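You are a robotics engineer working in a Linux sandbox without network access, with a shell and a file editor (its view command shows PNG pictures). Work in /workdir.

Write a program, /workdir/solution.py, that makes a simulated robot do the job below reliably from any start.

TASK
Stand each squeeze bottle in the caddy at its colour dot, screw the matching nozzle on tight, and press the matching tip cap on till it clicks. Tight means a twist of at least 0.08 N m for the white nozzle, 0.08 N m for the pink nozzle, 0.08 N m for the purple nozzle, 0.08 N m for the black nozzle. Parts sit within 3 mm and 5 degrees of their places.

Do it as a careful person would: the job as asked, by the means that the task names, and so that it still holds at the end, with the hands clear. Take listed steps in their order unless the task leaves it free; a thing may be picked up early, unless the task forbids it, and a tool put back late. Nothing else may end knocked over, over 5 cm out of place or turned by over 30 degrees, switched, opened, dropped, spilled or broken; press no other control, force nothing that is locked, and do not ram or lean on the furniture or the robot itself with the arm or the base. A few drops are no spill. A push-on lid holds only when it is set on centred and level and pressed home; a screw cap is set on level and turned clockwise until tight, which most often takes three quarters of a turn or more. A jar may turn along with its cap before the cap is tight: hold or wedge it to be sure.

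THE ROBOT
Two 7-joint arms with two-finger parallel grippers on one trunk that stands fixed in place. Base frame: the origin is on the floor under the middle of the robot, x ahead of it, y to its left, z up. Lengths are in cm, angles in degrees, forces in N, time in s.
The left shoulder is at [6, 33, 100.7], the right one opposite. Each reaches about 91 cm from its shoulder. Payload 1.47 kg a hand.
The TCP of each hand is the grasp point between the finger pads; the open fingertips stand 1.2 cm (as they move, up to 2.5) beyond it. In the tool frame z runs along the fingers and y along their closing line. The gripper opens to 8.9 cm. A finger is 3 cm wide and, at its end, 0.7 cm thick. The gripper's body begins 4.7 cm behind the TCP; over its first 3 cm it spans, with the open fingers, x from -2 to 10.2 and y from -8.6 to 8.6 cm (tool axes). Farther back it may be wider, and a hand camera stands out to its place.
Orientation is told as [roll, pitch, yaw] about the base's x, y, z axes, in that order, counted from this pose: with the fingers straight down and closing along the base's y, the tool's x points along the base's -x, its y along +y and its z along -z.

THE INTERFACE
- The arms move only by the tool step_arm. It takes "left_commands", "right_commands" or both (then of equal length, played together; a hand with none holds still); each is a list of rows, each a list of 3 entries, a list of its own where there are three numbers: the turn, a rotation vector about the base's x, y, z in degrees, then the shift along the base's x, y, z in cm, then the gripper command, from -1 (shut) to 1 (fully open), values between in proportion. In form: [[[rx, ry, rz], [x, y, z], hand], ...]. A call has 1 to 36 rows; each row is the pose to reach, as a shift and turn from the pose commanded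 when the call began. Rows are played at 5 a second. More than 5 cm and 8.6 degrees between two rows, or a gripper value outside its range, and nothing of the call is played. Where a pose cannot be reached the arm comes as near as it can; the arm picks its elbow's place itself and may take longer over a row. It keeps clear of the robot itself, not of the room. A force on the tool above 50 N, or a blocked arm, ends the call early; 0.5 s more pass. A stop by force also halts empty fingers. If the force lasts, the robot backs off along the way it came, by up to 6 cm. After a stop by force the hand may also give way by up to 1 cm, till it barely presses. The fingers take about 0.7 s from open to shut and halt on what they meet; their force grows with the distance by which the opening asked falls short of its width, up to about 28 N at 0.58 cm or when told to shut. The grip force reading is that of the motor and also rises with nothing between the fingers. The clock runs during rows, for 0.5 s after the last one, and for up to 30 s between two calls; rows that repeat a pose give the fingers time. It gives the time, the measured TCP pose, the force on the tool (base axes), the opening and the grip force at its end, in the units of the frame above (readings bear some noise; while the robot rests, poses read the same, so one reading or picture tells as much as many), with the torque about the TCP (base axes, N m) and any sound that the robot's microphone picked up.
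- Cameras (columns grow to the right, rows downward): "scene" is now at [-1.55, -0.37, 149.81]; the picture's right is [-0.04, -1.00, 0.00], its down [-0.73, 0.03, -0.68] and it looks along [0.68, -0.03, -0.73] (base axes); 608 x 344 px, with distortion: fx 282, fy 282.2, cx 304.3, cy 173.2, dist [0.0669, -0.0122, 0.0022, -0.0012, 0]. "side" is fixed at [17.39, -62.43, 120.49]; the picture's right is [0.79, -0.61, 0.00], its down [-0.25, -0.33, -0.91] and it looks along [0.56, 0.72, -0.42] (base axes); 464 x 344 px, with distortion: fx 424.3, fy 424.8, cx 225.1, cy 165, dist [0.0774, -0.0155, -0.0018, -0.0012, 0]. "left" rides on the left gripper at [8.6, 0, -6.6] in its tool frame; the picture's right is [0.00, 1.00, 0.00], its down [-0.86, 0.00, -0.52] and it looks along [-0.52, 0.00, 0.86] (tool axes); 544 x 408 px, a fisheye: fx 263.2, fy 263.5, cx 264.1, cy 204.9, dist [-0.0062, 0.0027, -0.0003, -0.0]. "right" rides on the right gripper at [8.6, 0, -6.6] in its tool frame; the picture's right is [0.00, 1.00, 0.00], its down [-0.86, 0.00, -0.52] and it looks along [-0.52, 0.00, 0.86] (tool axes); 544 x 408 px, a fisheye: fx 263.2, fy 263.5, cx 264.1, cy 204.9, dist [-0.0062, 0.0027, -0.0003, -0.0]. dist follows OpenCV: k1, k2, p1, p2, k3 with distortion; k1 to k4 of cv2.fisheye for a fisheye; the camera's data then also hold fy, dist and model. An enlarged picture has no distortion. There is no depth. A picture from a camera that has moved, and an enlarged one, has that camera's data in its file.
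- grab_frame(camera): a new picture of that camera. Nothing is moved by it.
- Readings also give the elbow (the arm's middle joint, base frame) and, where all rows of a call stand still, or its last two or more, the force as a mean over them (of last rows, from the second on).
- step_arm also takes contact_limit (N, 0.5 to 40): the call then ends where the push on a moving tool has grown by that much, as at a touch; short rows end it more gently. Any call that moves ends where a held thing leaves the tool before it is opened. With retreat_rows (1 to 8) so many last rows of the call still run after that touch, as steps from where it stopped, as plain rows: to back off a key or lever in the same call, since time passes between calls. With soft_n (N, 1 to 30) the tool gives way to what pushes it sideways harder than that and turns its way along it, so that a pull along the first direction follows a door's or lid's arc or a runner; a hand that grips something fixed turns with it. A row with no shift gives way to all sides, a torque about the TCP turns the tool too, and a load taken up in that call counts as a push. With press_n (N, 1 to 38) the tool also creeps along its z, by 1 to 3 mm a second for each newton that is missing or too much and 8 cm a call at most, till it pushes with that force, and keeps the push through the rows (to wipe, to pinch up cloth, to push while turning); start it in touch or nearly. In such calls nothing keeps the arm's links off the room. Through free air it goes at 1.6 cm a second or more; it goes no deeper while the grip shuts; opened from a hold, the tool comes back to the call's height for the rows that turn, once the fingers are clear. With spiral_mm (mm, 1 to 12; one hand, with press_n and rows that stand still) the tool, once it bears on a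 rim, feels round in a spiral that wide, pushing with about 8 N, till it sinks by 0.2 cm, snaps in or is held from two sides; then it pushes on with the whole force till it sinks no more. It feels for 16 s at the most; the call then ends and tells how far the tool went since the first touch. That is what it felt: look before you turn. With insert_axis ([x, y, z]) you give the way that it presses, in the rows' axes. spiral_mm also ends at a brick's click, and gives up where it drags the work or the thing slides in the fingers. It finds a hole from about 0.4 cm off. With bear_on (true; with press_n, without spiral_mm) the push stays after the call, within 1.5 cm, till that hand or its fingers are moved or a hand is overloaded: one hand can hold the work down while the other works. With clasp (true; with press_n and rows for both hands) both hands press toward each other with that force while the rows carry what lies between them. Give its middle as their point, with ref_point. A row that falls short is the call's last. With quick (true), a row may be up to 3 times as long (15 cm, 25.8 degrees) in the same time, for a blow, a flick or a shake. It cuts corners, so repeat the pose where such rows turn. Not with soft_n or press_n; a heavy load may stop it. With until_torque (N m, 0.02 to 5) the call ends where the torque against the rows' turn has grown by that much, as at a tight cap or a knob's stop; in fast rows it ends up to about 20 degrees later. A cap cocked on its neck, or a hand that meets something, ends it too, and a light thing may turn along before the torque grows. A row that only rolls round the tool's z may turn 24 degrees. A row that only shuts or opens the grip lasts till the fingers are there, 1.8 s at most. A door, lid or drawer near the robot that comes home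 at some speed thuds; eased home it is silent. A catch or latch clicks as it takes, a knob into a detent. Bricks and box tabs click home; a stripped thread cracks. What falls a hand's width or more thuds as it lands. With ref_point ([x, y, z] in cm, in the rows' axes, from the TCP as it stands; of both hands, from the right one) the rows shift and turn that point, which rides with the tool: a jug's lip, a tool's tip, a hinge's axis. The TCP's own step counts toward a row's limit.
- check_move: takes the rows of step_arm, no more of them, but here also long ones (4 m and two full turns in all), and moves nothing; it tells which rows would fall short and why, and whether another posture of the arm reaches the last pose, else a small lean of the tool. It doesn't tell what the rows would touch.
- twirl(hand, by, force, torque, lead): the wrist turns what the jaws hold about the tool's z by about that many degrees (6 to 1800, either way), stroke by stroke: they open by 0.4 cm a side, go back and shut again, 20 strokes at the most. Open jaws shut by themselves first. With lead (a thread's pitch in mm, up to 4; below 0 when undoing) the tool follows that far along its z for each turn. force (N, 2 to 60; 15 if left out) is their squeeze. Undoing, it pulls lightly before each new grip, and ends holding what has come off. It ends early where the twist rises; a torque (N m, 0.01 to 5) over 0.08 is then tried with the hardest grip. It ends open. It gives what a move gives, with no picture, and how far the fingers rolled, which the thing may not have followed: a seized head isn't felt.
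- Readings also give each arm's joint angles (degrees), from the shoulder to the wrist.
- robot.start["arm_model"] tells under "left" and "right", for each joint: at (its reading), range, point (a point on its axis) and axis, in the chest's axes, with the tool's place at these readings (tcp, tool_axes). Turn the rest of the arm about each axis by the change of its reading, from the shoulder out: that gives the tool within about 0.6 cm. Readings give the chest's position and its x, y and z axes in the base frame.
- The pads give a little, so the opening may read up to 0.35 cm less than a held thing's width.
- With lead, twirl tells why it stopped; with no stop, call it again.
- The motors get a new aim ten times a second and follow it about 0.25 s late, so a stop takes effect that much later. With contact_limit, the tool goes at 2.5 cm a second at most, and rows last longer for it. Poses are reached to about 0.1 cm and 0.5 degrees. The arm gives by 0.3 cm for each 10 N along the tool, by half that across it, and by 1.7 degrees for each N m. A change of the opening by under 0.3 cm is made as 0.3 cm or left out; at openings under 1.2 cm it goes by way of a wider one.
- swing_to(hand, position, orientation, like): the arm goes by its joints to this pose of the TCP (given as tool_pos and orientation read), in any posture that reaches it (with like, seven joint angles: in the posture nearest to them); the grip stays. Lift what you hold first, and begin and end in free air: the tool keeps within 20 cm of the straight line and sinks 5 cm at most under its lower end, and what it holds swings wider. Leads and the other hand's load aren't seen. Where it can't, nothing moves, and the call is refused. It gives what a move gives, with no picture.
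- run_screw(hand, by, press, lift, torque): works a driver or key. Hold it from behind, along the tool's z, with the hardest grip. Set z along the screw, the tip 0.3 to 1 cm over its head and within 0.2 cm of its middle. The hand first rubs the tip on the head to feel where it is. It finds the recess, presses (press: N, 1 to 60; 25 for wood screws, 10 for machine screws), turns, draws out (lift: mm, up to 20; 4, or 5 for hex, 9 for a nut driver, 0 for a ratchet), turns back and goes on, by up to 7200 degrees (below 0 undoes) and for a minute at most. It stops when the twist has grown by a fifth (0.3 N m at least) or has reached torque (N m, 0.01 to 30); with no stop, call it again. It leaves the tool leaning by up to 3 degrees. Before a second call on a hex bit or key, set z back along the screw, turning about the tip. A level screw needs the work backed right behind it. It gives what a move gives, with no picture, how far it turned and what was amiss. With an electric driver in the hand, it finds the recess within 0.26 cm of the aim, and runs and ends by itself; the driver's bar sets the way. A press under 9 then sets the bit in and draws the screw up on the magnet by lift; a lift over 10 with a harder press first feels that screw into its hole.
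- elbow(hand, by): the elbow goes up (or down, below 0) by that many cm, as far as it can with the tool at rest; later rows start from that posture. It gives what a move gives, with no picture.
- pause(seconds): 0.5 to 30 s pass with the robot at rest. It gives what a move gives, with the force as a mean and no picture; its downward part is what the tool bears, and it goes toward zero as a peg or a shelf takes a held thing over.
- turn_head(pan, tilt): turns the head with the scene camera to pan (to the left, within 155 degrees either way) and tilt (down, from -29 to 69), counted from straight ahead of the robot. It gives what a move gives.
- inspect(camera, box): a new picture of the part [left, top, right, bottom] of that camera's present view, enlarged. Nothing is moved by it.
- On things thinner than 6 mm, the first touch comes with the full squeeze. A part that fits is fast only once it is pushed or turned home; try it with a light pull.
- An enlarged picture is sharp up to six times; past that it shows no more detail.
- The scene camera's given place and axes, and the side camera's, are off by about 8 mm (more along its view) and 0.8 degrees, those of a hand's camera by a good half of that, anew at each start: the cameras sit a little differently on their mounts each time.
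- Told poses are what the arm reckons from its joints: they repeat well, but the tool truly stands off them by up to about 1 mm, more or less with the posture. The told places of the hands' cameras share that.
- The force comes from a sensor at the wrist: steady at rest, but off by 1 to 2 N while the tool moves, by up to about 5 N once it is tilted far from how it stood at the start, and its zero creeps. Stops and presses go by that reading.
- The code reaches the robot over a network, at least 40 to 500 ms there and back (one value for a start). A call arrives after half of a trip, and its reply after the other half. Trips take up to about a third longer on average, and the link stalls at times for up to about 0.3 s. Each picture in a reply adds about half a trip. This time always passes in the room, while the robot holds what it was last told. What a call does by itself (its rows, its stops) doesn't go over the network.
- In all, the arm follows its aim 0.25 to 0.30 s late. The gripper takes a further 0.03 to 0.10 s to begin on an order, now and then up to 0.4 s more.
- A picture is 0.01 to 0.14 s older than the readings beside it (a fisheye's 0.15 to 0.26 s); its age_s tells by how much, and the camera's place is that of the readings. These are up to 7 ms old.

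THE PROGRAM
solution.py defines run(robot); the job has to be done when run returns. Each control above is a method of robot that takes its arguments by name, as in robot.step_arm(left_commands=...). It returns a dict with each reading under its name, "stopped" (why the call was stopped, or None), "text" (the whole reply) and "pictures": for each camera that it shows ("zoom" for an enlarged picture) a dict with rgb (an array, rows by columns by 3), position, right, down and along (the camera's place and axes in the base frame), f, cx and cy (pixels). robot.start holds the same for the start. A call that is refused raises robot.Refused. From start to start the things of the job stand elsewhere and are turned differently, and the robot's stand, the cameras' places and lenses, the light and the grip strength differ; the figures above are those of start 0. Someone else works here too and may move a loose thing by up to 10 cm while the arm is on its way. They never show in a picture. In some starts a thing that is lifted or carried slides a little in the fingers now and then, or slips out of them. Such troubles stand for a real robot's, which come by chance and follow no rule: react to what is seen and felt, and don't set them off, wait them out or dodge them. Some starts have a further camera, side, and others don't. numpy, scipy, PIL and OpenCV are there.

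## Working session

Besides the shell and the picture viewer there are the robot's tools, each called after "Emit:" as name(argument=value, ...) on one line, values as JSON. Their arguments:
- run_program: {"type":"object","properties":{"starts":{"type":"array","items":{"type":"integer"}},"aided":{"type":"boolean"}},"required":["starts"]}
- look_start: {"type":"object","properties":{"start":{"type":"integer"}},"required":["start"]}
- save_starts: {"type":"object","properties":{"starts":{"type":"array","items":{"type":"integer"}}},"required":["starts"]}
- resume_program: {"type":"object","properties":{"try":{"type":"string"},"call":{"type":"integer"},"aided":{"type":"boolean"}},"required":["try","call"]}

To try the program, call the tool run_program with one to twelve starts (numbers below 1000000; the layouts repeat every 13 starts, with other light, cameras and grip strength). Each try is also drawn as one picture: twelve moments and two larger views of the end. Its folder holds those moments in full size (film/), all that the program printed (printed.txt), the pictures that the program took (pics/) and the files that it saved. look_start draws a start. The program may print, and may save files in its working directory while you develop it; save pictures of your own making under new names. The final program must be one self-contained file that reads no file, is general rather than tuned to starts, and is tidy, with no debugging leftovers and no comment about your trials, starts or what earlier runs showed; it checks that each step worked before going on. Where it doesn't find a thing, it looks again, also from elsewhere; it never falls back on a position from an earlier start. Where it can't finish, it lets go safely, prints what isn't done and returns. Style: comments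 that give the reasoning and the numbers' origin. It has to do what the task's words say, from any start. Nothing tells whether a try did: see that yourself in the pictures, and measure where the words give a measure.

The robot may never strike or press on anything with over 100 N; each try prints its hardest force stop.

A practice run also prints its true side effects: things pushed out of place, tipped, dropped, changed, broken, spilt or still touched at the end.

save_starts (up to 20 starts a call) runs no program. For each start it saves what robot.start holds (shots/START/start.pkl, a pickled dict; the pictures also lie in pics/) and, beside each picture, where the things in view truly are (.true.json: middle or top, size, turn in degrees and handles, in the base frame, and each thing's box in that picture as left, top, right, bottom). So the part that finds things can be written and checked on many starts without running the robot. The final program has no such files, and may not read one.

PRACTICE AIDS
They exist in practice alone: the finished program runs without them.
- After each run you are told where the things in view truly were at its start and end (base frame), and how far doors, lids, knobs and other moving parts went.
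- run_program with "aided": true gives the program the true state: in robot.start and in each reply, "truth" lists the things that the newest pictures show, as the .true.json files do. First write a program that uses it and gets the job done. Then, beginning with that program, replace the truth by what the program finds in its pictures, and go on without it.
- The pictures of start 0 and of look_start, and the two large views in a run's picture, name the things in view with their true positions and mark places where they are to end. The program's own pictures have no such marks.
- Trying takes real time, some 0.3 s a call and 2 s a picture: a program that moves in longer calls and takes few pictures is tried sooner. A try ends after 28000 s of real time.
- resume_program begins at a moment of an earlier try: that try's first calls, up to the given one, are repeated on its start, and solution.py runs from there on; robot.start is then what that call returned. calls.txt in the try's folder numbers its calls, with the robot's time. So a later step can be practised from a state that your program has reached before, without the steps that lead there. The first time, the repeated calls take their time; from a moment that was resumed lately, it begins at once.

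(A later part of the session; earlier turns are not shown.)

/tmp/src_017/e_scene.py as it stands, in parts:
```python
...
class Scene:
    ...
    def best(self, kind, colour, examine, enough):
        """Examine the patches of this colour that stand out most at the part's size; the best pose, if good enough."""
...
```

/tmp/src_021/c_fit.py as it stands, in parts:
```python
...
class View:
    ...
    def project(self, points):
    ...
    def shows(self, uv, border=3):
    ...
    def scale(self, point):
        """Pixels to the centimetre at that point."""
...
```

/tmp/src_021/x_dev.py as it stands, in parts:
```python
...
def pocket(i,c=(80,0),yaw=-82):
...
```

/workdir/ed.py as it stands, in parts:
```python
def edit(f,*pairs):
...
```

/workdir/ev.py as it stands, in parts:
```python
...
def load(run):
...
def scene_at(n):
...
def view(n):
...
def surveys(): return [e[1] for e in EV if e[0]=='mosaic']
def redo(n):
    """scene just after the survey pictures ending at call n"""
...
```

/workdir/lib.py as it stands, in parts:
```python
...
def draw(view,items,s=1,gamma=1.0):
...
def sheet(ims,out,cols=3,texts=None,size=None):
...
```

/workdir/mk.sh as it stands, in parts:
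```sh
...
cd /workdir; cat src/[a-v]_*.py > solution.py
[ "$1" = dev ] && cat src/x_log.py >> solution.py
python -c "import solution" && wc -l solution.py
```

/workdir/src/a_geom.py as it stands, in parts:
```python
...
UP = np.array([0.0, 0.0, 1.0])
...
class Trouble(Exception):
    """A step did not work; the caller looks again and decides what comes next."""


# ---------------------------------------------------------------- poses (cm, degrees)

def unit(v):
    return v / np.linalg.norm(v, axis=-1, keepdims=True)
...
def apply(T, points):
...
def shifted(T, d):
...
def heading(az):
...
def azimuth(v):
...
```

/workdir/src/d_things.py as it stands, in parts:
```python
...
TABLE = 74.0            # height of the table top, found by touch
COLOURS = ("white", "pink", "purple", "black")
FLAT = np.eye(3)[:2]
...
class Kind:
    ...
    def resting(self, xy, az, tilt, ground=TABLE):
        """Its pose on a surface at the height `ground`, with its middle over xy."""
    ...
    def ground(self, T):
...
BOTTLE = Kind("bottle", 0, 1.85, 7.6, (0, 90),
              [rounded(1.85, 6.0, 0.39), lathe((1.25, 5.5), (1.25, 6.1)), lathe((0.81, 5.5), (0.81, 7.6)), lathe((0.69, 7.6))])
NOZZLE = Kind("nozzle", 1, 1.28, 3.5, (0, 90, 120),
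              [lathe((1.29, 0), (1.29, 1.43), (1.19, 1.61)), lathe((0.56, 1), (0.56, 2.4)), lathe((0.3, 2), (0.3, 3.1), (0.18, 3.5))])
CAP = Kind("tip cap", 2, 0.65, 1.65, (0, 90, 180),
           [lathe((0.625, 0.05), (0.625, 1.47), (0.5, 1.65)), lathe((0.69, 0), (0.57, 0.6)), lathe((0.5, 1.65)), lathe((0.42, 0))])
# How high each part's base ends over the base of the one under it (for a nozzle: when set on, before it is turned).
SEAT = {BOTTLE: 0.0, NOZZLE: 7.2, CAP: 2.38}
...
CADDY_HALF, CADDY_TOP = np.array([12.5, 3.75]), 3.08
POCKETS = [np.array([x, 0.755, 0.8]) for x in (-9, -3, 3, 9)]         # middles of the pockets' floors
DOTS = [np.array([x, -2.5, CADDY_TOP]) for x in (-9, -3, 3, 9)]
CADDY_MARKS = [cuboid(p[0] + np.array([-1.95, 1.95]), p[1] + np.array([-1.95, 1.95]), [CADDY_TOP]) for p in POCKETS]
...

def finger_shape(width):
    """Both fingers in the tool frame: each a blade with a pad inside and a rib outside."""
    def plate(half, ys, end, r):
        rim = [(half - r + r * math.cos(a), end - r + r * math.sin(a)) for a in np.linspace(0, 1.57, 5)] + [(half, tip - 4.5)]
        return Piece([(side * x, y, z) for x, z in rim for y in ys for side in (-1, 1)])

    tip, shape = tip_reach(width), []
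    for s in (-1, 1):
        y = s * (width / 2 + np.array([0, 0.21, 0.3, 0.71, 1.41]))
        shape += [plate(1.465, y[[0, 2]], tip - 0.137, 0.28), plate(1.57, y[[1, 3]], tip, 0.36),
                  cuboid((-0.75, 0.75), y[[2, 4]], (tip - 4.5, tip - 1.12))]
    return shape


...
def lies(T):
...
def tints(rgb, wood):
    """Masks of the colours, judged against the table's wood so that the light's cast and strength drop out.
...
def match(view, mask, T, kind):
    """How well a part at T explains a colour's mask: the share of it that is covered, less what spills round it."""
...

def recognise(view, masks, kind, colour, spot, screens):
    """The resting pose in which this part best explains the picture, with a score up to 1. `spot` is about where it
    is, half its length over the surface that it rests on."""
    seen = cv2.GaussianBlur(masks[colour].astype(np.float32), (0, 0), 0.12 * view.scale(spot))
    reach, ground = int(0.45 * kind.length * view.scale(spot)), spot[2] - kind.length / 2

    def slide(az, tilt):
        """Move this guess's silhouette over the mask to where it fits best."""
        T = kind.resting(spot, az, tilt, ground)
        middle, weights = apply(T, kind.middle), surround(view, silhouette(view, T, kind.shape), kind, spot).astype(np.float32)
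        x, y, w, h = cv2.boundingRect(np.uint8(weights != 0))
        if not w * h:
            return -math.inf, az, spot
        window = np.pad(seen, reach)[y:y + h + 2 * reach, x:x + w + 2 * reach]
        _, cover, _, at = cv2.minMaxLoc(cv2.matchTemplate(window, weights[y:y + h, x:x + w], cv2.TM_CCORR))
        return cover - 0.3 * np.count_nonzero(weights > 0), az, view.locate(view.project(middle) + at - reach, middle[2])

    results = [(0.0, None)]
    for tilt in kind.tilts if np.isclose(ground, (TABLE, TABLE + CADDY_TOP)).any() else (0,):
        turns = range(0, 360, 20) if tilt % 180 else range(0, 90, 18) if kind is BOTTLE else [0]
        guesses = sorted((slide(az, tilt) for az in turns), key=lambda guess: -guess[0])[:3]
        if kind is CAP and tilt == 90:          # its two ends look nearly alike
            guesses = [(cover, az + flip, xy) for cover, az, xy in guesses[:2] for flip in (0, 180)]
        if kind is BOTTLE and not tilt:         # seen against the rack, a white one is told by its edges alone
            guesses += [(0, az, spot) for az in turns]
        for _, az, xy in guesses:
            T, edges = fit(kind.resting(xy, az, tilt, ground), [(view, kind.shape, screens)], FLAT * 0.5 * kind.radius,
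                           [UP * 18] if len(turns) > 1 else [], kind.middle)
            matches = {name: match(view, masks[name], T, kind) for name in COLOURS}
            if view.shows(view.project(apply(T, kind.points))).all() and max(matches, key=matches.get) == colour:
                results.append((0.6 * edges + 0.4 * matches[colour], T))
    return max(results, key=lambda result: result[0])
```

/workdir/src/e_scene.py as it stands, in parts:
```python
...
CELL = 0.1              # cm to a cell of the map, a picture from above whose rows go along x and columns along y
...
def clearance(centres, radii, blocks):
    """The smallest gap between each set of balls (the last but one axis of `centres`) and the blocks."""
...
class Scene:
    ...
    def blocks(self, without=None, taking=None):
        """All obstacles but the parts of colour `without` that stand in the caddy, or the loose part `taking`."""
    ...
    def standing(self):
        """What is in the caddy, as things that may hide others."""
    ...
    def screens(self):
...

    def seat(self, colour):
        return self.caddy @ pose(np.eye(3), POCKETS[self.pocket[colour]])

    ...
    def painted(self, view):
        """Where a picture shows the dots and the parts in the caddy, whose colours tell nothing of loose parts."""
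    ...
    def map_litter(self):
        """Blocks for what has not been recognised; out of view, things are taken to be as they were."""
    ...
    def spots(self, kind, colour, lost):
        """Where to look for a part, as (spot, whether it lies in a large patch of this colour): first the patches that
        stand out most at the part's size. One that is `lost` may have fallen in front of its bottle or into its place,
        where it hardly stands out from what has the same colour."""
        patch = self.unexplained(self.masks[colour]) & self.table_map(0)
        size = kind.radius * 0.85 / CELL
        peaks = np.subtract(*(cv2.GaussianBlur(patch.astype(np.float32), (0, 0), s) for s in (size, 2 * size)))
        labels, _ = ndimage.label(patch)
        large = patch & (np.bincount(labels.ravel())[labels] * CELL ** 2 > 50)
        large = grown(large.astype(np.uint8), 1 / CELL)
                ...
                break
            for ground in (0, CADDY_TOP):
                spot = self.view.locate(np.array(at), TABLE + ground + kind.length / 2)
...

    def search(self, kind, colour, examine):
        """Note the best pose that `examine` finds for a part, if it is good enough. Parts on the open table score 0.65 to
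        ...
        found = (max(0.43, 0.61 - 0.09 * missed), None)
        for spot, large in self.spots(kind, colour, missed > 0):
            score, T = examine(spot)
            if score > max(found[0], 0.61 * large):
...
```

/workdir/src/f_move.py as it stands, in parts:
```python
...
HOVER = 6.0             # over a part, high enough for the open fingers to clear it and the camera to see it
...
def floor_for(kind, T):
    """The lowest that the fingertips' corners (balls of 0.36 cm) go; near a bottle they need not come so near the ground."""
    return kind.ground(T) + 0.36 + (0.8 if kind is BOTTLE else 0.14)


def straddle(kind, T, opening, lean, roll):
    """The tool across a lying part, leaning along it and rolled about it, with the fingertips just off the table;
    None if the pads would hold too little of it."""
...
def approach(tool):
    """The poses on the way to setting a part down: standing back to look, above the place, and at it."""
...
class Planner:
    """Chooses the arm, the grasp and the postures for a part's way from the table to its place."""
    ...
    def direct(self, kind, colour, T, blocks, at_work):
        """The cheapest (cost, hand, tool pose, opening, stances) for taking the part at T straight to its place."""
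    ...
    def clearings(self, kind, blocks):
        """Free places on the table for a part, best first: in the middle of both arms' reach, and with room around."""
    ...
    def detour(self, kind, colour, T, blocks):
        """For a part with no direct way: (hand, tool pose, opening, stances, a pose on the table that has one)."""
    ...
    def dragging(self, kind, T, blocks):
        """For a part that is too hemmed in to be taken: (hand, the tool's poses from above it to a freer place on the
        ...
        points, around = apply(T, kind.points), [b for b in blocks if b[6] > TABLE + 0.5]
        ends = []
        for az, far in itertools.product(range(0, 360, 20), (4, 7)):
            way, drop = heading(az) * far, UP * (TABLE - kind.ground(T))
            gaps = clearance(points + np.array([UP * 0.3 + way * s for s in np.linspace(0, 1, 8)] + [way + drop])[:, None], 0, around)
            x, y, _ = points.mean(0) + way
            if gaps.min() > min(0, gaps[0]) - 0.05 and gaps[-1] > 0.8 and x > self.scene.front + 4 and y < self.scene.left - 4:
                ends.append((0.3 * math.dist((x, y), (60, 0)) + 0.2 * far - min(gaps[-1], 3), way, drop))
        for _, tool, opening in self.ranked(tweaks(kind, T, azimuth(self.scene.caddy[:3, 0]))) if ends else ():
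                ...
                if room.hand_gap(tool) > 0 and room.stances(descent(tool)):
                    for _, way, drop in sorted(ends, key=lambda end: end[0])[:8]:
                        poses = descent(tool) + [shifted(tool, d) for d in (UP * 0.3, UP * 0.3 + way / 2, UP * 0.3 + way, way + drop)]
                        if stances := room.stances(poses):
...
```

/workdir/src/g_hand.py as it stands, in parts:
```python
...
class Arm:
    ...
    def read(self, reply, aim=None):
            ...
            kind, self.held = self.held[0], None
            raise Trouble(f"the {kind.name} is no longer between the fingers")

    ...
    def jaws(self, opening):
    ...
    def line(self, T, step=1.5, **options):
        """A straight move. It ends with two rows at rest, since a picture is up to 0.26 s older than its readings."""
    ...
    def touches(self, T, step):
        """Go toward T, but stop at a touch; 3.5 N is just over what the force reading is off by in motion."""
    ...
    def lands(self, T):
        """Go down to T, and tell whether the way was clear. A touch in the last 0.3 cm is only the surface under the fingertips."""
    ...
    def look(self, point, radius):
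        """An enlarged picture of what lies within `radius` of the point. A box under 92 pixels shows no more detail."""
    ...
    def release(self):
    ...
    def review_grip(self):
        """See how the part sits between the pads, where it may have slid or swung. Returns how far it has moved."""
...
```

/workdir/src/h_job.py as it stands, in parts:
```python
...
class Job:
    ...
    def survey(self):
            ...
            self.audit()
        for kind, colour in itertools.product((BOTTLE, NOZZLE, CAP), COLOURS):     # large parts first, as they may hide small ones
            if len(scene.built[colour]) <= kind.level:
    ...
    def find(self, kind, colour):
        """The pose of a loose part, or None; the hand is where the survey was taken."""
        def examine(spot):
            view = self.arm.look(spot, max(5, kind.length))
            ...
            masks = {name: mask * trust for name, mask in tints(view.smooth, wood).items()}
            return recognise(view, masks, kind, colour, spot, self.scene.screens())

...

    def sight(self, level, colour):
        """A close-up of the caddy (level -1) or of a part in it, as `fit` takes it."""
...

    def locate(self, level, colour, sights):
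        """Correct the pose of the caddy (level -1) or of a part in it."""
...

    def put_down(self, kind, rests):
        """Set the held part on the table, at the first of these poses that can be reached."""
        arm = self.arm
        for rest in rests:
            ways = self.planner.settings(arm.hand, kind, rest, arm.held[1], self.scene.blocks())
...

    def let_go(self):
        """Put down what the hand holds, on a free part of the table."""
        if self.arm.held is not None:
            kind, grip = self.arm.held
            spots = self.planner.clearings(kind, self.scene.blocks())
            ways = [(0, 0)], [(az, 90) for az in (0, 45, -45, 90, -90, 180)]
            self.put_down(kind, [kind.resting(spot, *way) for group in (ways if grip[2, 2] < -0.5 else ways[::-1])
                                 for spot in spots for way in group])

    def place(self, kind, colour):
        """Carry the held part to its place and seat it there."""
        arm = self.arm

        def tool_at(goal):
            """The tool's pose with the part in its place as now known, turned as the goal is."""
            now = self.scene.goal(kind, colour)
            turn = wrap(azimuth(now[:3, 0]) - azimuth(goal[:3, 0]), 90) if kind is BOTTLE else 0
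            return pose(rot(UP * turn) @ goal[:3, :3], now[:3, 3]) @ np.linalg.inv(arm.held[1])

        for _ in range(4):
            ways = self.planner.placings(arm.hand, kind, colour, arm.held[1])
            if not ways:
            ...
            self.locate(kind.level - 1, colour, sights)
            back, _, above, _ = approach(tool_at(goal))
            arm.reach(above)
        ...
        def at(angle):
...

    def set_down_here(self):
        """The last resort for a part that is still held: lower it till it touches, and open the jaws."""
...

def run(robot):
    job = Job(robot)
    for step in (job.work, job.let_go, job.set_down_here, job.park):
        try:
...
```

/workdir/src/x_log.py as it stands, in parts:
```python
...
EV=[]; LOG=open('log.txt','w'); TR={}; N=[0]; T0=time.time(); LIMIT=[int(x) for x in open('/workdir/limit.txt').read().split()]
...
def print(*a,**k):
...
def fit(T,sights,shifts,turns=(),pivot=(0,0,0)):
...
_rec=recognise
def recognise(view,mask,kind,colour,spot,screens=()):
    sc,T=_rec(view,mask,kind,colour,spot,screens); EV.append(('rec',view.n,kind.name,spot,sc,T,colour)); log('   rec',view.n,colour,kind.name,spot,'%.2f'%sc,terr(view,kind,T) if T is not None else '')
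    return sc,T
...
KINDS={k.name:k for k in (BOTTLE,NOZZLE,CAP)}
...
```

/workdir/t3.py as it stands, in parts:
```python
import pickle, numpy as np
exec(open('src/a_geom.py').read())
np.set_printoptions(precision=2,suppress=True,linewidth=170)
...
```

```bash
cd /workdir && cat > /tmp/e1.py <<'EOF'
from ed import edit
edit('src/a_geom.py',('''    """A step did not work; the caller looks again and decides what comes next."""
''','''    """A step did not work; the caller looks again and decides what comes next."""


class Slip(Trouble):
    """The held part has left the fingers."""
'''))
edit('src/g_hand.py',('''raise Trouble(f"the {kind.name} is no longer between''','''raise Slip(f"the {kind.name} is no longer between'''))
edit('src/d_things.py',
('''def finger_shape(width):''','''def rests(kind, on_caddy):
    """The ways in which a part may be found, as (tilt, height of its lowest point). On the caddy a bottle may also
    stand in a pocket, or lean out of one with its foot wedged under the opposite rim."""
    found = [(tilt, TABLE + on_caddy * CADDY_TOP) for tilt in kind.tilts]
    return found + [(0, TABLE + POCKETS[0][2]), (70, TABLE + 2.1)] if on_caddy and kind is BOTTLE else found


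def finger_shape(width):'''),
(('def recognise(','        T = kind.resting(spot, az, tilt, ground)'),'''def recognise(view, masks, kind, colour, spot, on_caddy, screens):
    """The resting pose, about that spot, in which this part best explains the picture, with a score up to 1."""
    seen = cv2.GaussianBlur(masks[colour].astype(np.float32), (0, 0), 0.12 * view.scale(spot))
    reach = int(0.45 * kind.length * view.scale(spot))

    def slide(az, tilt, ground):
        """Move this guess's silhouette over the mask to where it fits best."""
'''),
('''    for tilt in kind.tilts if np.isclose(ground, (TABLE, TABLE + CADDY_TOP)).any() else (0,):''','''    for tilt, ground in rests(kind, on_caddy):'''),
('slide(az, tilt) for az','slide(az, tilt, ground) for az'))
edit('src/e_scene.py',
(('        """Where to look for a part, as (spot','        patch = self.unexplained'),'''        """Where to look for a part, as (spot, whether on the caddy, whether in a large patch of this colour): first the
        patches that stand out most at the part's size. One that is `lost` may have fallen at its own pocket or dot,
        where it hardly stands out from what has the same colour."""
'''),
(('            for ground in (0, CADDY_TOP):','    def search('),'''            for on_caddy in (False, True):
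                spot = self.view.locate(np.array(at), TABLE + on_caddy * CADDY_TOP + kind.length / 2)
                outside = (np.abs(apply(np.linalg.inv(self.caddy), spot)[:2]) - CADDY_HALF).max()
                if outside < 0.3 if on_caddy else outside > -0.3:
                    yield spot, on_caddy, large[at[::-1]]
            cv2.circle(peaks, at, int(2.2 * kind.radius / CELL), 0, -1)
        if kind is BOTTLE and lost:
            yield apply(self.seat(colour), kind.middle + [0, 0.7, 0]), True, False
        elif lost:
            for aside in (0, -1, 1):
                yield apply(self.caddy, DOTS[self.pocket[colour]] + [aside * kind.radius * 2, 0.3, kind.length / 2]), True, False

'''),
('''        for spot, large in self.spots(kind, colour, missed > 0):
            score, T = examine(spot)''','''        for spot, on_caddy, large in self.spots(kind, colour, missed > 0):
            score, T = examine(spot, on_caddy)'''))
edit('src/f_move.py',
(('    """The lowest that the fingertips\' corners','def straddle('),'''    """The lowest that the fingertips' corners (balls of 0.36 cm) go: just off the ground, or past a bottle's middle."""
    return apply(T, kind.middle)[2] - 0.7 if kind is BOTTLE else kind.ground(T) + 0.5


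'''),
('def put_down(','def put_down(') if 0 else ('with the fingertips just off the table;','with the fingertips as low as they go;'))
edit('src/h_job.py',
('def examine(spot):','def examine(spot, on_caddy):'),
('recognise(view, masks, kind, colour, spot, self.scene.screens())','recognise(view, masks, kind, colour, spot, on_caddy, self.scene.screens())'),
('def put_down(self, kind, rests):','def put_down(self, kind, poses):'),
('for rest in rests:','for rest in poses:'),
(('    def let_go(self):','    def place('),'''    def let_go(self):
        """Empty the hand. A part is put on a free place of the table, or failing that lowered where it is. So is one that
        has slid till the jaws caught it by a thinner place; and after any slip the hand rises clear of what fell."""
        arm = self.arm
        if arm.held is not None:
            kind, grip = arm.held
            spots = self.planner.clearings(kind, self.scene.blocks())
            ways = [(0, 0)], [(az, 90) for az in (0, 45, -45, 90, -90, 180)]
            try:
                self.put_down(kind, [kind.resting(spot, *way) for group in (ways if grip[2, 2] < -0.5 else ways[::-1])
                                     for spot in spots for way in group])
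            except Trouble as trouble:
                print(f"trouble: {trouble}")
        if arm.opening == 0:
            arm.held = None
            if arm.width > 0.3:
                arm.touches(shifted(arm.aim, UP * (TABLE - arm.aim[2, 3])), 0.5)
            arm.jaws(arm.width + 0.8)
            arm.line(shifted(arm.aim, UP * HOVER))

'''),
(('            back, _, above, _ = approach(tool_at(goal))','    def seat('),'''            back, _, above, tool = approach(tool_at(goal))
            try:
                arm.reach(above)
                arm.review_grip()
                self.locate(kind.level - 1, colour, sights + [self.sight(kind.level - 1, colour)])
                seated = self.seat(kind, tool_at(goal))
                if seated is not None:
                    self.scene.built[colour].append((kind, seated @ arm.held[1]))
                    arm.release()
            except Slip:
                if not self.fell_into_place(kind, colour, tool):
                    raise
            finally:
                arm.line(shifted(arm.aim, UP * max(0, above[2, 3] - arm.aim[2, 3])))
                arm.line(back)
            if arm.held is None:
                return self.locate(kind.level, colour, [self.sight(kind.level, colour)])
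        raise Trouble(f"the {colour} {kind.name} does not go into its place")

    def fell_into_place(self, kind, colour, tool):
        """Look whether a part that slipped on the last stretch sits in its place all the same. A bottle or nozzle is then
        left there (lifting the nozzle would lift the bottle too); a cap is gripped again, as it has yet to be pressed."""
        arm, built, goal = self.arm, self.scene.built[colour], self.scene.goal(kind, colour)
        back, _, above, _ = approach(tool)
        self.let_go()
        arm.line(back)
        arm.jaws(2 * kind.radius + 1.4)
        built.append((kind, goal))
        seen, edges = fit(goal, [self.sight(kind.level, colour)], np.diag([0.2, 0.2, 0.3]))
        if edges < 0.45 or kind is CAP:
            built.pop()
        if edges >= 0.45 and kind is CAP:
            arm.reach(above)
            if arm.lands(tool):
                arm.grip(kind, seen)
            return arm.held is not None
        return edges >= 0.45

'''),
(('    def set_down_here(self):','def run(robot)'),'\n'),
('(job.work, job.let_go, job.set_down_here, job.park)','(job.work, job.let_go, job.park)'))
edit('src/x_log.py',('def recognise(view,mask,kind,colour,spot,screens=()):\n    sc,T=_rec(view,mask,kind,colour,spot,screens)','def recognise(view,mask,kind,colour,spot,on_caddy,screens=()):\n    sc,T=_rec(view,mask,kind,colour,spot,on_caddy,screens)'))
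EOF
PYTHONPATH=. python /tmp/e1.py && ./mk.sh dev && tail -22 src/h_job.py; grep -n "floor_for" src/*.py; cat lib.py | head -30
```

```text
1917 solution.py
    def work(self):
        """All bottles, then all nozzles, then all caps; a second round is for what a last look shows to be missing."""
        for _ in range(2):
            for kind in (BOTTLE, NOZZLE, CAP):
                self.fit_all(kind)
            self.let_go()
            self.in_doubt = True
            self.survey()
            if not any(self.undone(colour) for colour in COLOURS):
                return


def run(robot):
    job = Job(robot)
    for step in (job.work, job.let_go, job.park):
        try:
            step()
        except (Trouble, robot.Refused) as trouble:
            print(f"trouble: {trouble}")
    for colour in COLOURS:
        undone = job.undone(colour)
        print(f"{colour}: NOT DONE: {', '.join(undone)}" if undone else f"{colour}: done")
src/f_move.py:163:def floor_for(kind, T):
src/f_move.py:175:    tcp = point + down * (floor_for(kind, T) - point[2] - corners[:, 2].min()) / down[2]
src/f_move.py:205:    points, tip, floor, found = apply(T, kind.points), tip_reach(2 * kind.radius), floor_for(kind, T), []
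import pickle, glob, json, time, sys
from PIL import Image
for f in sorted(glob.glob('/workdir/src/[a-v]_*.py')): exec(compile(open(f).read(),f,'exec'))
np.set_printoptions(precision=2,suppress=True,linewidth=170)
import dev
def told(p): return pose(np.array([p['right'],p['down'],p['along']]).T,p['position'])
def draw(view,items,s=1,gamma=1.0):
    im=(255*(view.rgb/255)**gamma).astype(np.uint8); im=cv2.resize(im,None,fx=s,fy=s,interpolation=cv2.INTER_CUBIC)
    for T,shape,screens,*col in items:
        p,n=outline(view,T,shape,screens); uv=view.project(apply(T,p))
        for u,v in ((uv+.5)*s-.5).round().astype(int): im[v:v+1+(s>1),u:u+1+(s>1)]=col[0] if col else (0,255,0)
    return im
def sheet(ims,out,cols=3,texts=None,size=None):
    if size: ims=[cv2.resize(i,(size,size*i.shape[0]//i.shape[1]),interpolation=cv2.INTER_AREA) for i in ims]
    h=max(i.shape[0] for i in ims); w=max(i.shape[1] for i in ims)
    M=np.zeros((h*-(-len(ims)//cols),w*min(cols,len(ims)),3),np.uint8)
    for k,i in enumerate(ims):
        y,x=k//cols*h,k%cols*w; M[y:y+i.shape[0],x:x+i.shape[1]]=i
        if texts: cv2.putText(M,texts[k],(x+3,y+13),0,0.42,(255,255,0),1,cv2.LINE_AA)
    Image.fromarray(M).save(out)
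from scipy import optimize
def outline_idx(view,T,shape,screens=(),step=5):
    out=[];base=np.r_[0,np.cumsum([len(p.points) for p in shape])]; A=[];B=[];S=[];Nn=[]
    for k,piece in enumerate(shape):
        uv=view.project(apply(T,piece.points)); loop=cv2.convexHull(uv.astype(np.float32),returnPoints=False)[:,0]
        sides=uv[np.roll(loop,-1)]-uv[loop]; ends=np.r_[0,np.cumsum(np.linalg.norm(sides,axis=1))]
        s=np.arange(step/2,ends[-1],step); i=np.searchsorted(ends,s)-1
        A+=[base[k]+loop[i]];B+=[base[k]+np.roll(loop,-1)[i]];S+=[(s-ends[i])/(ends[i+1]-ends[i])];Nn+=[unit(sides[i])[:,::-1]*[1,-1]]
    A,B,S,Nn=np.concatenate(A),np.concatenate(B),np.concatenate(S)[:,None],np.vstack(Nn)
    P=np.vstack([p.points for p in shape]); world=apply(T,P[A]*(1-S)+P[B]*S); seen=view.shows(view.project(world))
```

```bash
cd /workdir && cat > /tmp/e2.py <<'EOF'
from ed import edit
edit('src/h_job.py',
(('    def sight(self, level, colour):','    def locate('),'''    def sight(self, level, colour, T=None):
        """A close-up, as `fit` takes it, of the caddy (level -1) or of a part in it, or of one that may be at T."""
        arm, scene = self.arm, self.scene
        screens = arm.screens() + ([(arm.T @ arm.held[1], arm.held[0].shape)] if arm.held else [])
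        if level < 0:
            return arm.look(scene.seat(colour)[:3, 3] + UP * 2, 8), CADDY_MARKS, screens + scene.standing()
        kind, T = KINDS[level], scene.built[colour][level][1] if T is None else T
        screens += [screen for screen in scene.screens() if screen[0] is not T]
        return arm.look(apply(T, UP * kind.length * 0.7), 0.4 * kind.length + 1.8), kind.shape, screens

'''),
(('        arm, built, goal = self.arm, self.scene.built[colour]','    def seat('),'''        arm, goal = self.arm, self.scene.goal(kind, colour)
        back, _, above, _ = approach(tool)
        self.let_go()
        arm.line(back)
        arm.jaws(2 * kind.radius + 1.4)
        seen, edges = fit(goal, [self.sight(kind.level, colour, goal)], np.diag([0.2, 0.2, 0.3]))
        if edges < 0.45:
            return False
        if kind is not CAP:
            self.scene.built[colour].append((kind, goal))
            return True
        arm.reach(above)
        if arm.lands(tool):
            arm.grip(kind, seen)
        return arm.held is not None

'''),
('itertools.product((BOTTLE, NOZZLE, CAP), COLOURS)','itertools.product(KINDS, COLOURS)'),
('for kind in (BOTTLE, NOZZLE, CAP):','for kind in KINDS:'))
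edit('src/d_things.py',("# How high each part's base ends","KINDS = BOTTLE, NOZZLE, CAP\n# How high each part's base ends"))
EOF
PYTHONPATH=. python /tmp/e2.py; sed -i 's/KINDS/KN/g' src/x_log.py ev.py; grep -l KINDS *.py; ./mk.sh dev
cat > t19.py <<'EOF'
exec(open('ev.py').read())
ims=[];tx=[]
for run,n0,c in (('022_start11',167,'black'),('022_start2',136,'white'),('022_start2',170,'pink'),('022_start4',148,'white'),('022_start1',208,'pink'),('022_start2',109,'black')):
    load(run); recs=[e for e in EV if e[0]=='rec' and e[1]>n0 and e[6]==c and e[2]=='bottle']
    seen=0
    for e in recs:
        n,spot=e[1],e[3]; sv=[s for s in surveys() if s<n][-1]
        sc,mv,wood=redo(sv)
        if np.abs(apply(np.linalg.inv(sc.caddy),spot)[:2]/CADDY_HALF).max()>1.1 or spot[2]<80: continue
        v=view(n); w=tints(v.smooth,wood)['wood']; w=np.median(v.smooth[w],axis=0) if w.mean()>.15 else wood
        trust=np.where(sc.painted(v),.5,1.); masks={k:m*trust for k,m in tints(v.smooth,w).items()}
        t=time.time(); s,T=recognise(v,masks,BOTTLE,c,spot,True,sc.screens()); tr=[x for x in v.truth if x['name']==c+' squeeze bottle']
        if T is None: print(run,n,'none'); continue
        print(run,n,c,'old %.2f new %.2f'%(e[4],s),'tilt %.0f'%math.degrees(math.acos(T[2,2])),tr and (apply(T,BOTTLE.middle)-tr[0]['centre'],tr[0]['tilt']),'%.1fs'%(time.time()-t))
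        if not seen:
            ims.append(draw(v,[(T,BOTTLE.shape,sc.screens())],1,.8)); tx.append(f'{run} {c} {s:.2f}')
            _,kins,_=scene_at(n); sc.loose[BOTTLE,c]=T; sc.map_litter(); P=Planner(sc,kins); B=sc.blocks(taking=(BOTTLE,c)); t=time.time()
            d=P.direct(BOTTLE,c,T,B,'right'); dt=P.detour(BOTTLE,c,T,B) if d[0]==math.inf else None
            print('   direct',d[:2],'detour',dt and (dt[0],dt[1][:3,2],dt[2]),'drag',dt is None and d[0]==math.inf and P.dragging(BOTTLE,T,B) is not None,'%.1fs'%(time.time()-t))
        seen+=1
        if seen>2: break
sheet(ims,'v/m.png',3,tx,size=400)
EOF
python t19.py
```

```text
solution.py
t15.py
t16.py
1918 solution.py
022_start11 178 black old 0.50 new 0.61 tilt 70 (array([ 0.16, -0.14,  0.02]), 66) 1.7s
   direct (inf,) detour ('right', array([ 0.49, -0.08, -0.87]), 5.1) drag False 0.4s
022_start11 188 black old 0.17 new 0.17 tilt 0 (array([2.08, 0.04, 1.88]), 66) 1.8s
022_start11 189 black old 0.29 new 0.36 tilt 0 (array([-2.88,  0.27, -0.4 ]), 66) 1.7s
022_start2 145 white old 0.51 new 0.53 tilt 0 (array([ 0.33, -0.01, -0.4 ]), 69) 1.6s
   direct (np.float64(11.268445036965076), 'left') detour None drag False 0.2s
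022_start2 180 white old 0.59 new 0.59 tilt 90 (array([ 0.41,  0.06, -0.07]), 69) 1.6s
022_start2 182 none
022_start2 262 pink old 0.47 new 0.63 tilt 70 (array([0.09, 0.  , 0.02]), 65) 1.5s
   direct (inf,) detour ('left', array([ 0.7 ,  0.07, -0.71]), 4.4) drag False 0.5s
022_start2 293 pink old 0.47 new 0.63 tilt 70 (array([0.13, 0.05, 0.02]), 65) 2.1s
022_start2 324 pink old 0.46 new 0.62 tilt 70 (array([ 0.11, -0.04,  0.02]), 65) 1.5s
022_start4 157 white old 0.48 new 0.48 tilt 90 (array([-0.1 , -0.1 , -0.07]), 71) 1.4s
   direct (inf,) detour None drag True 11.5s
022_start4 163 white old 0.40 new 0.44 tilt 70 (array([2.26, 0.74, 0.02]), 71) 1.4s
022_start4 192 white old 0.45 new 0.45 tilt 90 (array([-0.51, -0.08, -0.07]), 71) 1.4s
022_start1 218 pink old 0.50 new 0.67 tilt 0 (array([ 0.02,  0.1 , -0.  ]), 0) 1.5s
   direct (np.float64(10.755912866706593), 'left') detour None drag False 0.3s
022_start1 227 pink old 0.41 new 0.61 tilt 0 (array([ 0.03,  0.09, -0.  ]), 0) 1.5s
022_start2 117 black old 0.37 new 0.37 tilt 0 (array([-2.89, -1.47,  2.08]), 105) 1.4s
   direct (inf,) detour None drag True 4.8s
022_start2 150 black old 0.39 new 0.45 tilt 70 (array([-0.21, -0.45,  0.22]), 105) 1.3s
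022_start2 189 black old 0.40 new 0.49 tilt 70 (array([-0.73, -0.92,  0.22]), 105) 1.4s
```

View /workdir/v/m.png

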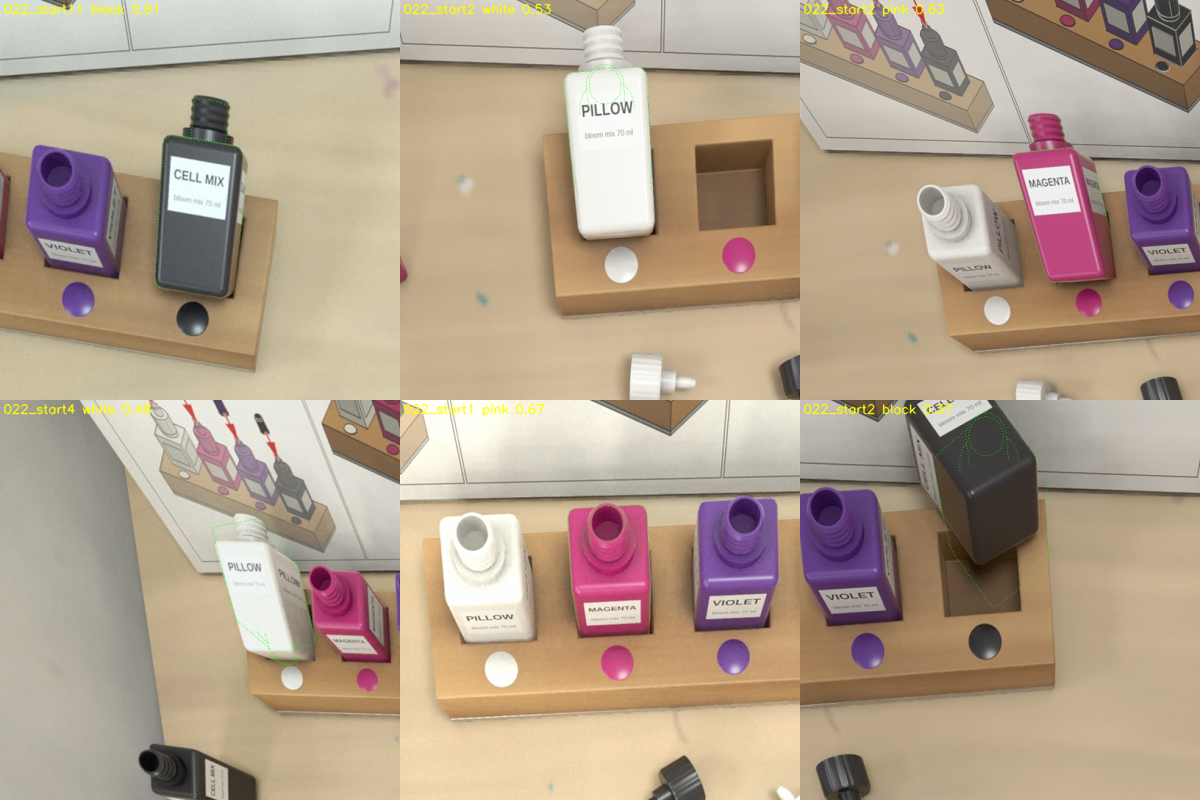

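```bash
cd /workdir && cat > /tmp/e3.py <<'EOF'
from ed import edit
edit('src/d_things.py',
(('def rests(kind, on_caddy):','def finger_shape'),''),
(('def recognise(','        T = kind.resting(spot, az, tilt, ground)'),'''def recognise(view, masks, kind, colour, spot, hints, screens):
    """The resting pose in which this part best explains the picture, with a score up to 1. `spot` is about where it
    is, half its length over the surface that it rests on; `hints` are further poses to try."""
    seen = cv2.GaussianBlur(masks[colour].astype(np.float32), (0, 0), 0.12 * view.scale(spot))
    reach, ground = int(0.45 * kind.length * view.scale(spot)), spot[2] - kind.length / 2

    def slide(az, tilt):
        """Move this guess's silhouette over the mask to where it fits best."""
'''),
(('    results = [(0.0, None)]','    return max(results'),'''    starts, results = list(hints), [(0.0, None)]
    for tilt in kind.tilts:
        turns = range(0, 360, 20) if tilt % 180 else range(0, 90, 18) if kind is BOTTLE else [0]
        guesses = sorted((slide(az, tilt) for az in turns), key=lambda guess: -guess[0])[:3]
        if kind is CAP and tilt == 90:          # its two ends look nearly alike
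            guesses = [(cover, az + flip, xy) for cover, az, xy in guesses[:2] for flip in (0, 180)]
        if kind is BOTTLE and not tilt:         # seen against the rack, a white one is told by its edges alone
            guesses += [(0, az, spot) for az in turns]
        starts += [kind.resting(xy, az, tilt, ground) for _, az, xy in guesses]
    for T in starts:
        T, edges = fit(T, [(view, kind.shape, screens)], FLAT * 0.5 * kind.radius, [UP * 18] if kind is BOTTLE or lies(T) else [], kind.middle)
        matches = {name: match(view, masks[name], T, kind) for name in COLOURS}
        if view.shows(view.project(apply(T, kind.points))).all() and max(matches, key=matches.get) == colour:
            results.append((0.6 * edges + 0.4 * matches[colour], T))
'''))
edit('src/e_scene.py',
('(spot, whether on the caddy, whether in a large patch of this colour): first the\n        patches that','(spot, whether in a large patch of this colour): first the\n        patches that'),
(('            for on_caddy in (False, True):','            cv2.circle(peaks'),'''            for ground in (0, CADDY_TOP):
                spot = self.view.locate(np.array(at), TABLE + ground + kind.length / 2)
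                outside = (np.abs(apply(np.linalg.inv(self.caddy), spot)[:2]) - CADDY_HALF).max()
                if outside < 0.3 if ground else outside > -0.3:
                    yield spot, large[at[::-1]]
'''),
(('        if kind is BOTTLE and lost:','    def search('),'''        if lost:
            offsets = [(0, 4)] if kind is BOTTLE else [(aside * 2 * kind.radius, 0.3) for aside in (0, -1, 1)]
            for offset in offsets:
                yield apply(self.caddy, DOTS[self.pocket[colour]] + [*offset, kind.length / 2]), False

    def in_pocket(self, spot):
        """The poses of a bottle that has fallen into the pocket at this spot: upright, or, as it came from the front,
        leaning out over the back rim with its foot wedged."""
        seats = [self.seat(colour) for colour in COLOURS if math.dist(self.seat(colour)[:2, 3], spot[:2]) < 4]
        return seats + [BOTTLE.resting(apply(seat, [0, 1.45, 0]), azimuth(seat[:3, 1]), 68, TABLE + 2) for seat in seats]

'''),
('''for spot, on_caddy, large in self.spots(kind, colour, missed > 0):
            score, T = examine(spot, on_caddy)''','''for spot, large in self.spots(kind, colour, missed > 0):
            score, T = examine(spot, self.in_pocket(spot) if kind is BOTTLE else [])'''))
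edit('src/h_job.py',('def examine(spot, on_caddy):','def examine(spot, hints):'),('spot, on_caddy, self.scene.screens()','spot, hints, self.scene.screens()'))
EOF
PYTHONPATH=. python /tmp/e3.py; ./mk.sh dev; sed -i 's/spot,True,sc.screens/spot,sc.in_pocket(spot),sc.screens/' t19.py; python t19.py
```

```text
1917 solution.py
022_start11 178 black old 0.50 new 0.63 tilt 68 (array([ 0.24, -0.14,  0.02]), 66) 0.9s
   direct (inf,) detour ('right', array([ 0.49, -0.08, -0.87]), 5.1) drag False 0.4s
022_start11 188 black old 0.17 new 0.35 tilt 0 (array([-1.57,  0.14, -0.22]), 66) 0.9s
022_start11 189 black old 0.29 new 0.35 tilt 0 (array([-1.58,  0.12, -0.22]), 66) 0.9s
022_start2 145 white old 0.51 new 0.75 tilt 68 (array([ 0.23, -0.02,  0.02]), 69) 0.8s
   direct (inf,) detour ('left', array([ 0.5 ,  0.03, -0.87]), 5.1) drag False 0.3s
022_start2 180 white old 0.59 new 0.73 tilt 68 (array([0.23, 0.  , 0.02]), 69) 0.8s
022_start2 182 none
022_start2 262 pink old 0.47 new 0.65 tilt 68 (array([0.12, 0.01, 0.02]), 65) 0.9s
   direct (inf,) detour ('left', array([ 0.7 ,  0.06, -0.71]), 4.4) drag False 0.5s
022_start2 293 pink old 0.47 new 0.65 tilt 68 (array([0.18, 0.07, 0.02]), 65) 0.8s
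022_start2 324 pink old 0.46 new 0.64 tilt 68 (array([ 0.15, -0.03,  0.02]), 65) 0.8s
022_start4 157 white old 0.48 new 0.73 tilt 68 (array([ 0.46, -0.06,  0.02]), 71) 0.8s
   direct (inf,) detour None drag True 5.2s
022_start4 163 white old 0.40 new 0.72 tilt 68 (array([ 0.46, -0.07,  0.02]), 71) 0.8s
022_start4 192 white old 0.45 new 0.45 tilt 90 (array([-0.51, -0.08, -0.07]), 71) 0.8s
022_start1 218 pink old 0.50 new 0.67 tilt 0 (array([0.01, 0.1 , 0.01]), 0) 0.9s
   direct (np.float64(11.324005533073764), 'left') detour None drag False 0.3s
022_start1 227 pink old 0.41 new 0.61 tilt 0 (array([0.03, 0.08, 0.01]), 0) 0.9s
022_start2 117 black old 0.37 new 0.37 tilt 0 (array([-2.89, -1.47,  2.08]), 105) 0.8s
   direct (inf,) detour None drag True 4.5s
022_start2 150 black old 0.39 new 0.39 tilt 90 (array([-0.23, -0.12,  0.13]), 105) 0.7sTraceback (most recent call last):
  File "/workdir/t19.py", line 14, in <module>
    print(run,n,c,'old %.2f new %.2f'%(e[4],s),'tilt %.0f'%math.degrees(math.acos(T[2,2])),tr and (apply(T,BOTTLE.middle)-tr[0]['centre'],tr[0]['tilt']),'%.1fs'%(time.time()-t))
                                                                        ~~~~~~~~~^^^^^^^^
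ValueError: math domain error
```

```bash
cd /workdir && cat > /tmp/e4.py <<'EOF'
from ed import edit
edit('src/f_move.py',
(('        ends = []\n','            x, y, _ = points.mean'),'''        lift, drop = UP * (0.3 - min(0, clearance(points, 0, around))), UP * (TABLE - kind.ground(T))
        ends = []
        for az, far in itertools.product(range(0, 360, 20), (4, 7)):
            way = heading(az) * far
            gaps = clearance(points + np.array([lift + way * s for s in np.linspace(0, 1, 8)] + [way + drop])[:, None], 0, around)
'''),
('min(gaps[-1], 3), way, drop))','min(gaps[-1], 3), way))'),
('for _, way, drop in sorted','for _, way in sorted'),
('for d in (UP * 0.3, UP * 0.3 + way / 2, UP * 0.3 + way, way + drop)]','for d in (lift, lift + way / 2, lift + way, way + drop)]'))
EOF
PYTHONPATH=. python /tmp/e4.py; ./mk.sh dev; sed -n '/def dragging/,/return None/p' src/f_move.py; echo "0.45 0.45 0.6 mnnaae" > inject.txt; cat limit.txt
```

```text
1918 solution.py
    def dragging(self, kind, T, blocks):
        """For a part that is too hemmed in to be taken: (hand, the tool's poses from above it to a freer place on the
        table, opening, stances)."""
        points, around = apply(T, kind.points), [b for b in blocks if b[6] > TABLE + 0.5]
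        lift, drop = UP * (0.3 - min(0, clearance(points, 0, around))), UP * (TABLE - kind.ground(T))
        ends = []
        for az, far in itertools.product(range(0, 360, 20), (4, 7)):
            way = heading(az) * far
            gaps = clearance(points + np.array([lift + way * s for s in np.linspace(0, 1, 8)] + [way + drop])[:, None], 0, around)
            x, y, _ = points.mean(0) + way
            if gaps.min() > min(0, gaps[0]) - 0.05 and gaps[-1] > 0.8 and x > self.scene.front + 4 and y < self.scene.left - 4:
                ends.append((0.3 * math.dist((x, y), (60, 0)) + 0.2 * far - min(gaps[-1], 3), way))
        for _, tool, opening in self.ranked(tweaks(kind, T, azimuth(self.scene.caddy[:3, 0]))) if ends else ():
            for hand, kin in self.kins.items():
                room = Room(kin, blocks, opening)
                if room.hand_gap(tool) > 0 and room.stances(descent(tool)):
                    for _, way in sorted(ends, key=lambda end: end[0])[:8]:
                        poses = descent(tool) + [shifted(tool, d) for d in (lift, lift + way / 2, lift + way, way + drop)]
                        if stances := room.stances(poses):
                            return hand, poses, opening, stances
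        return None
3000 4500
```

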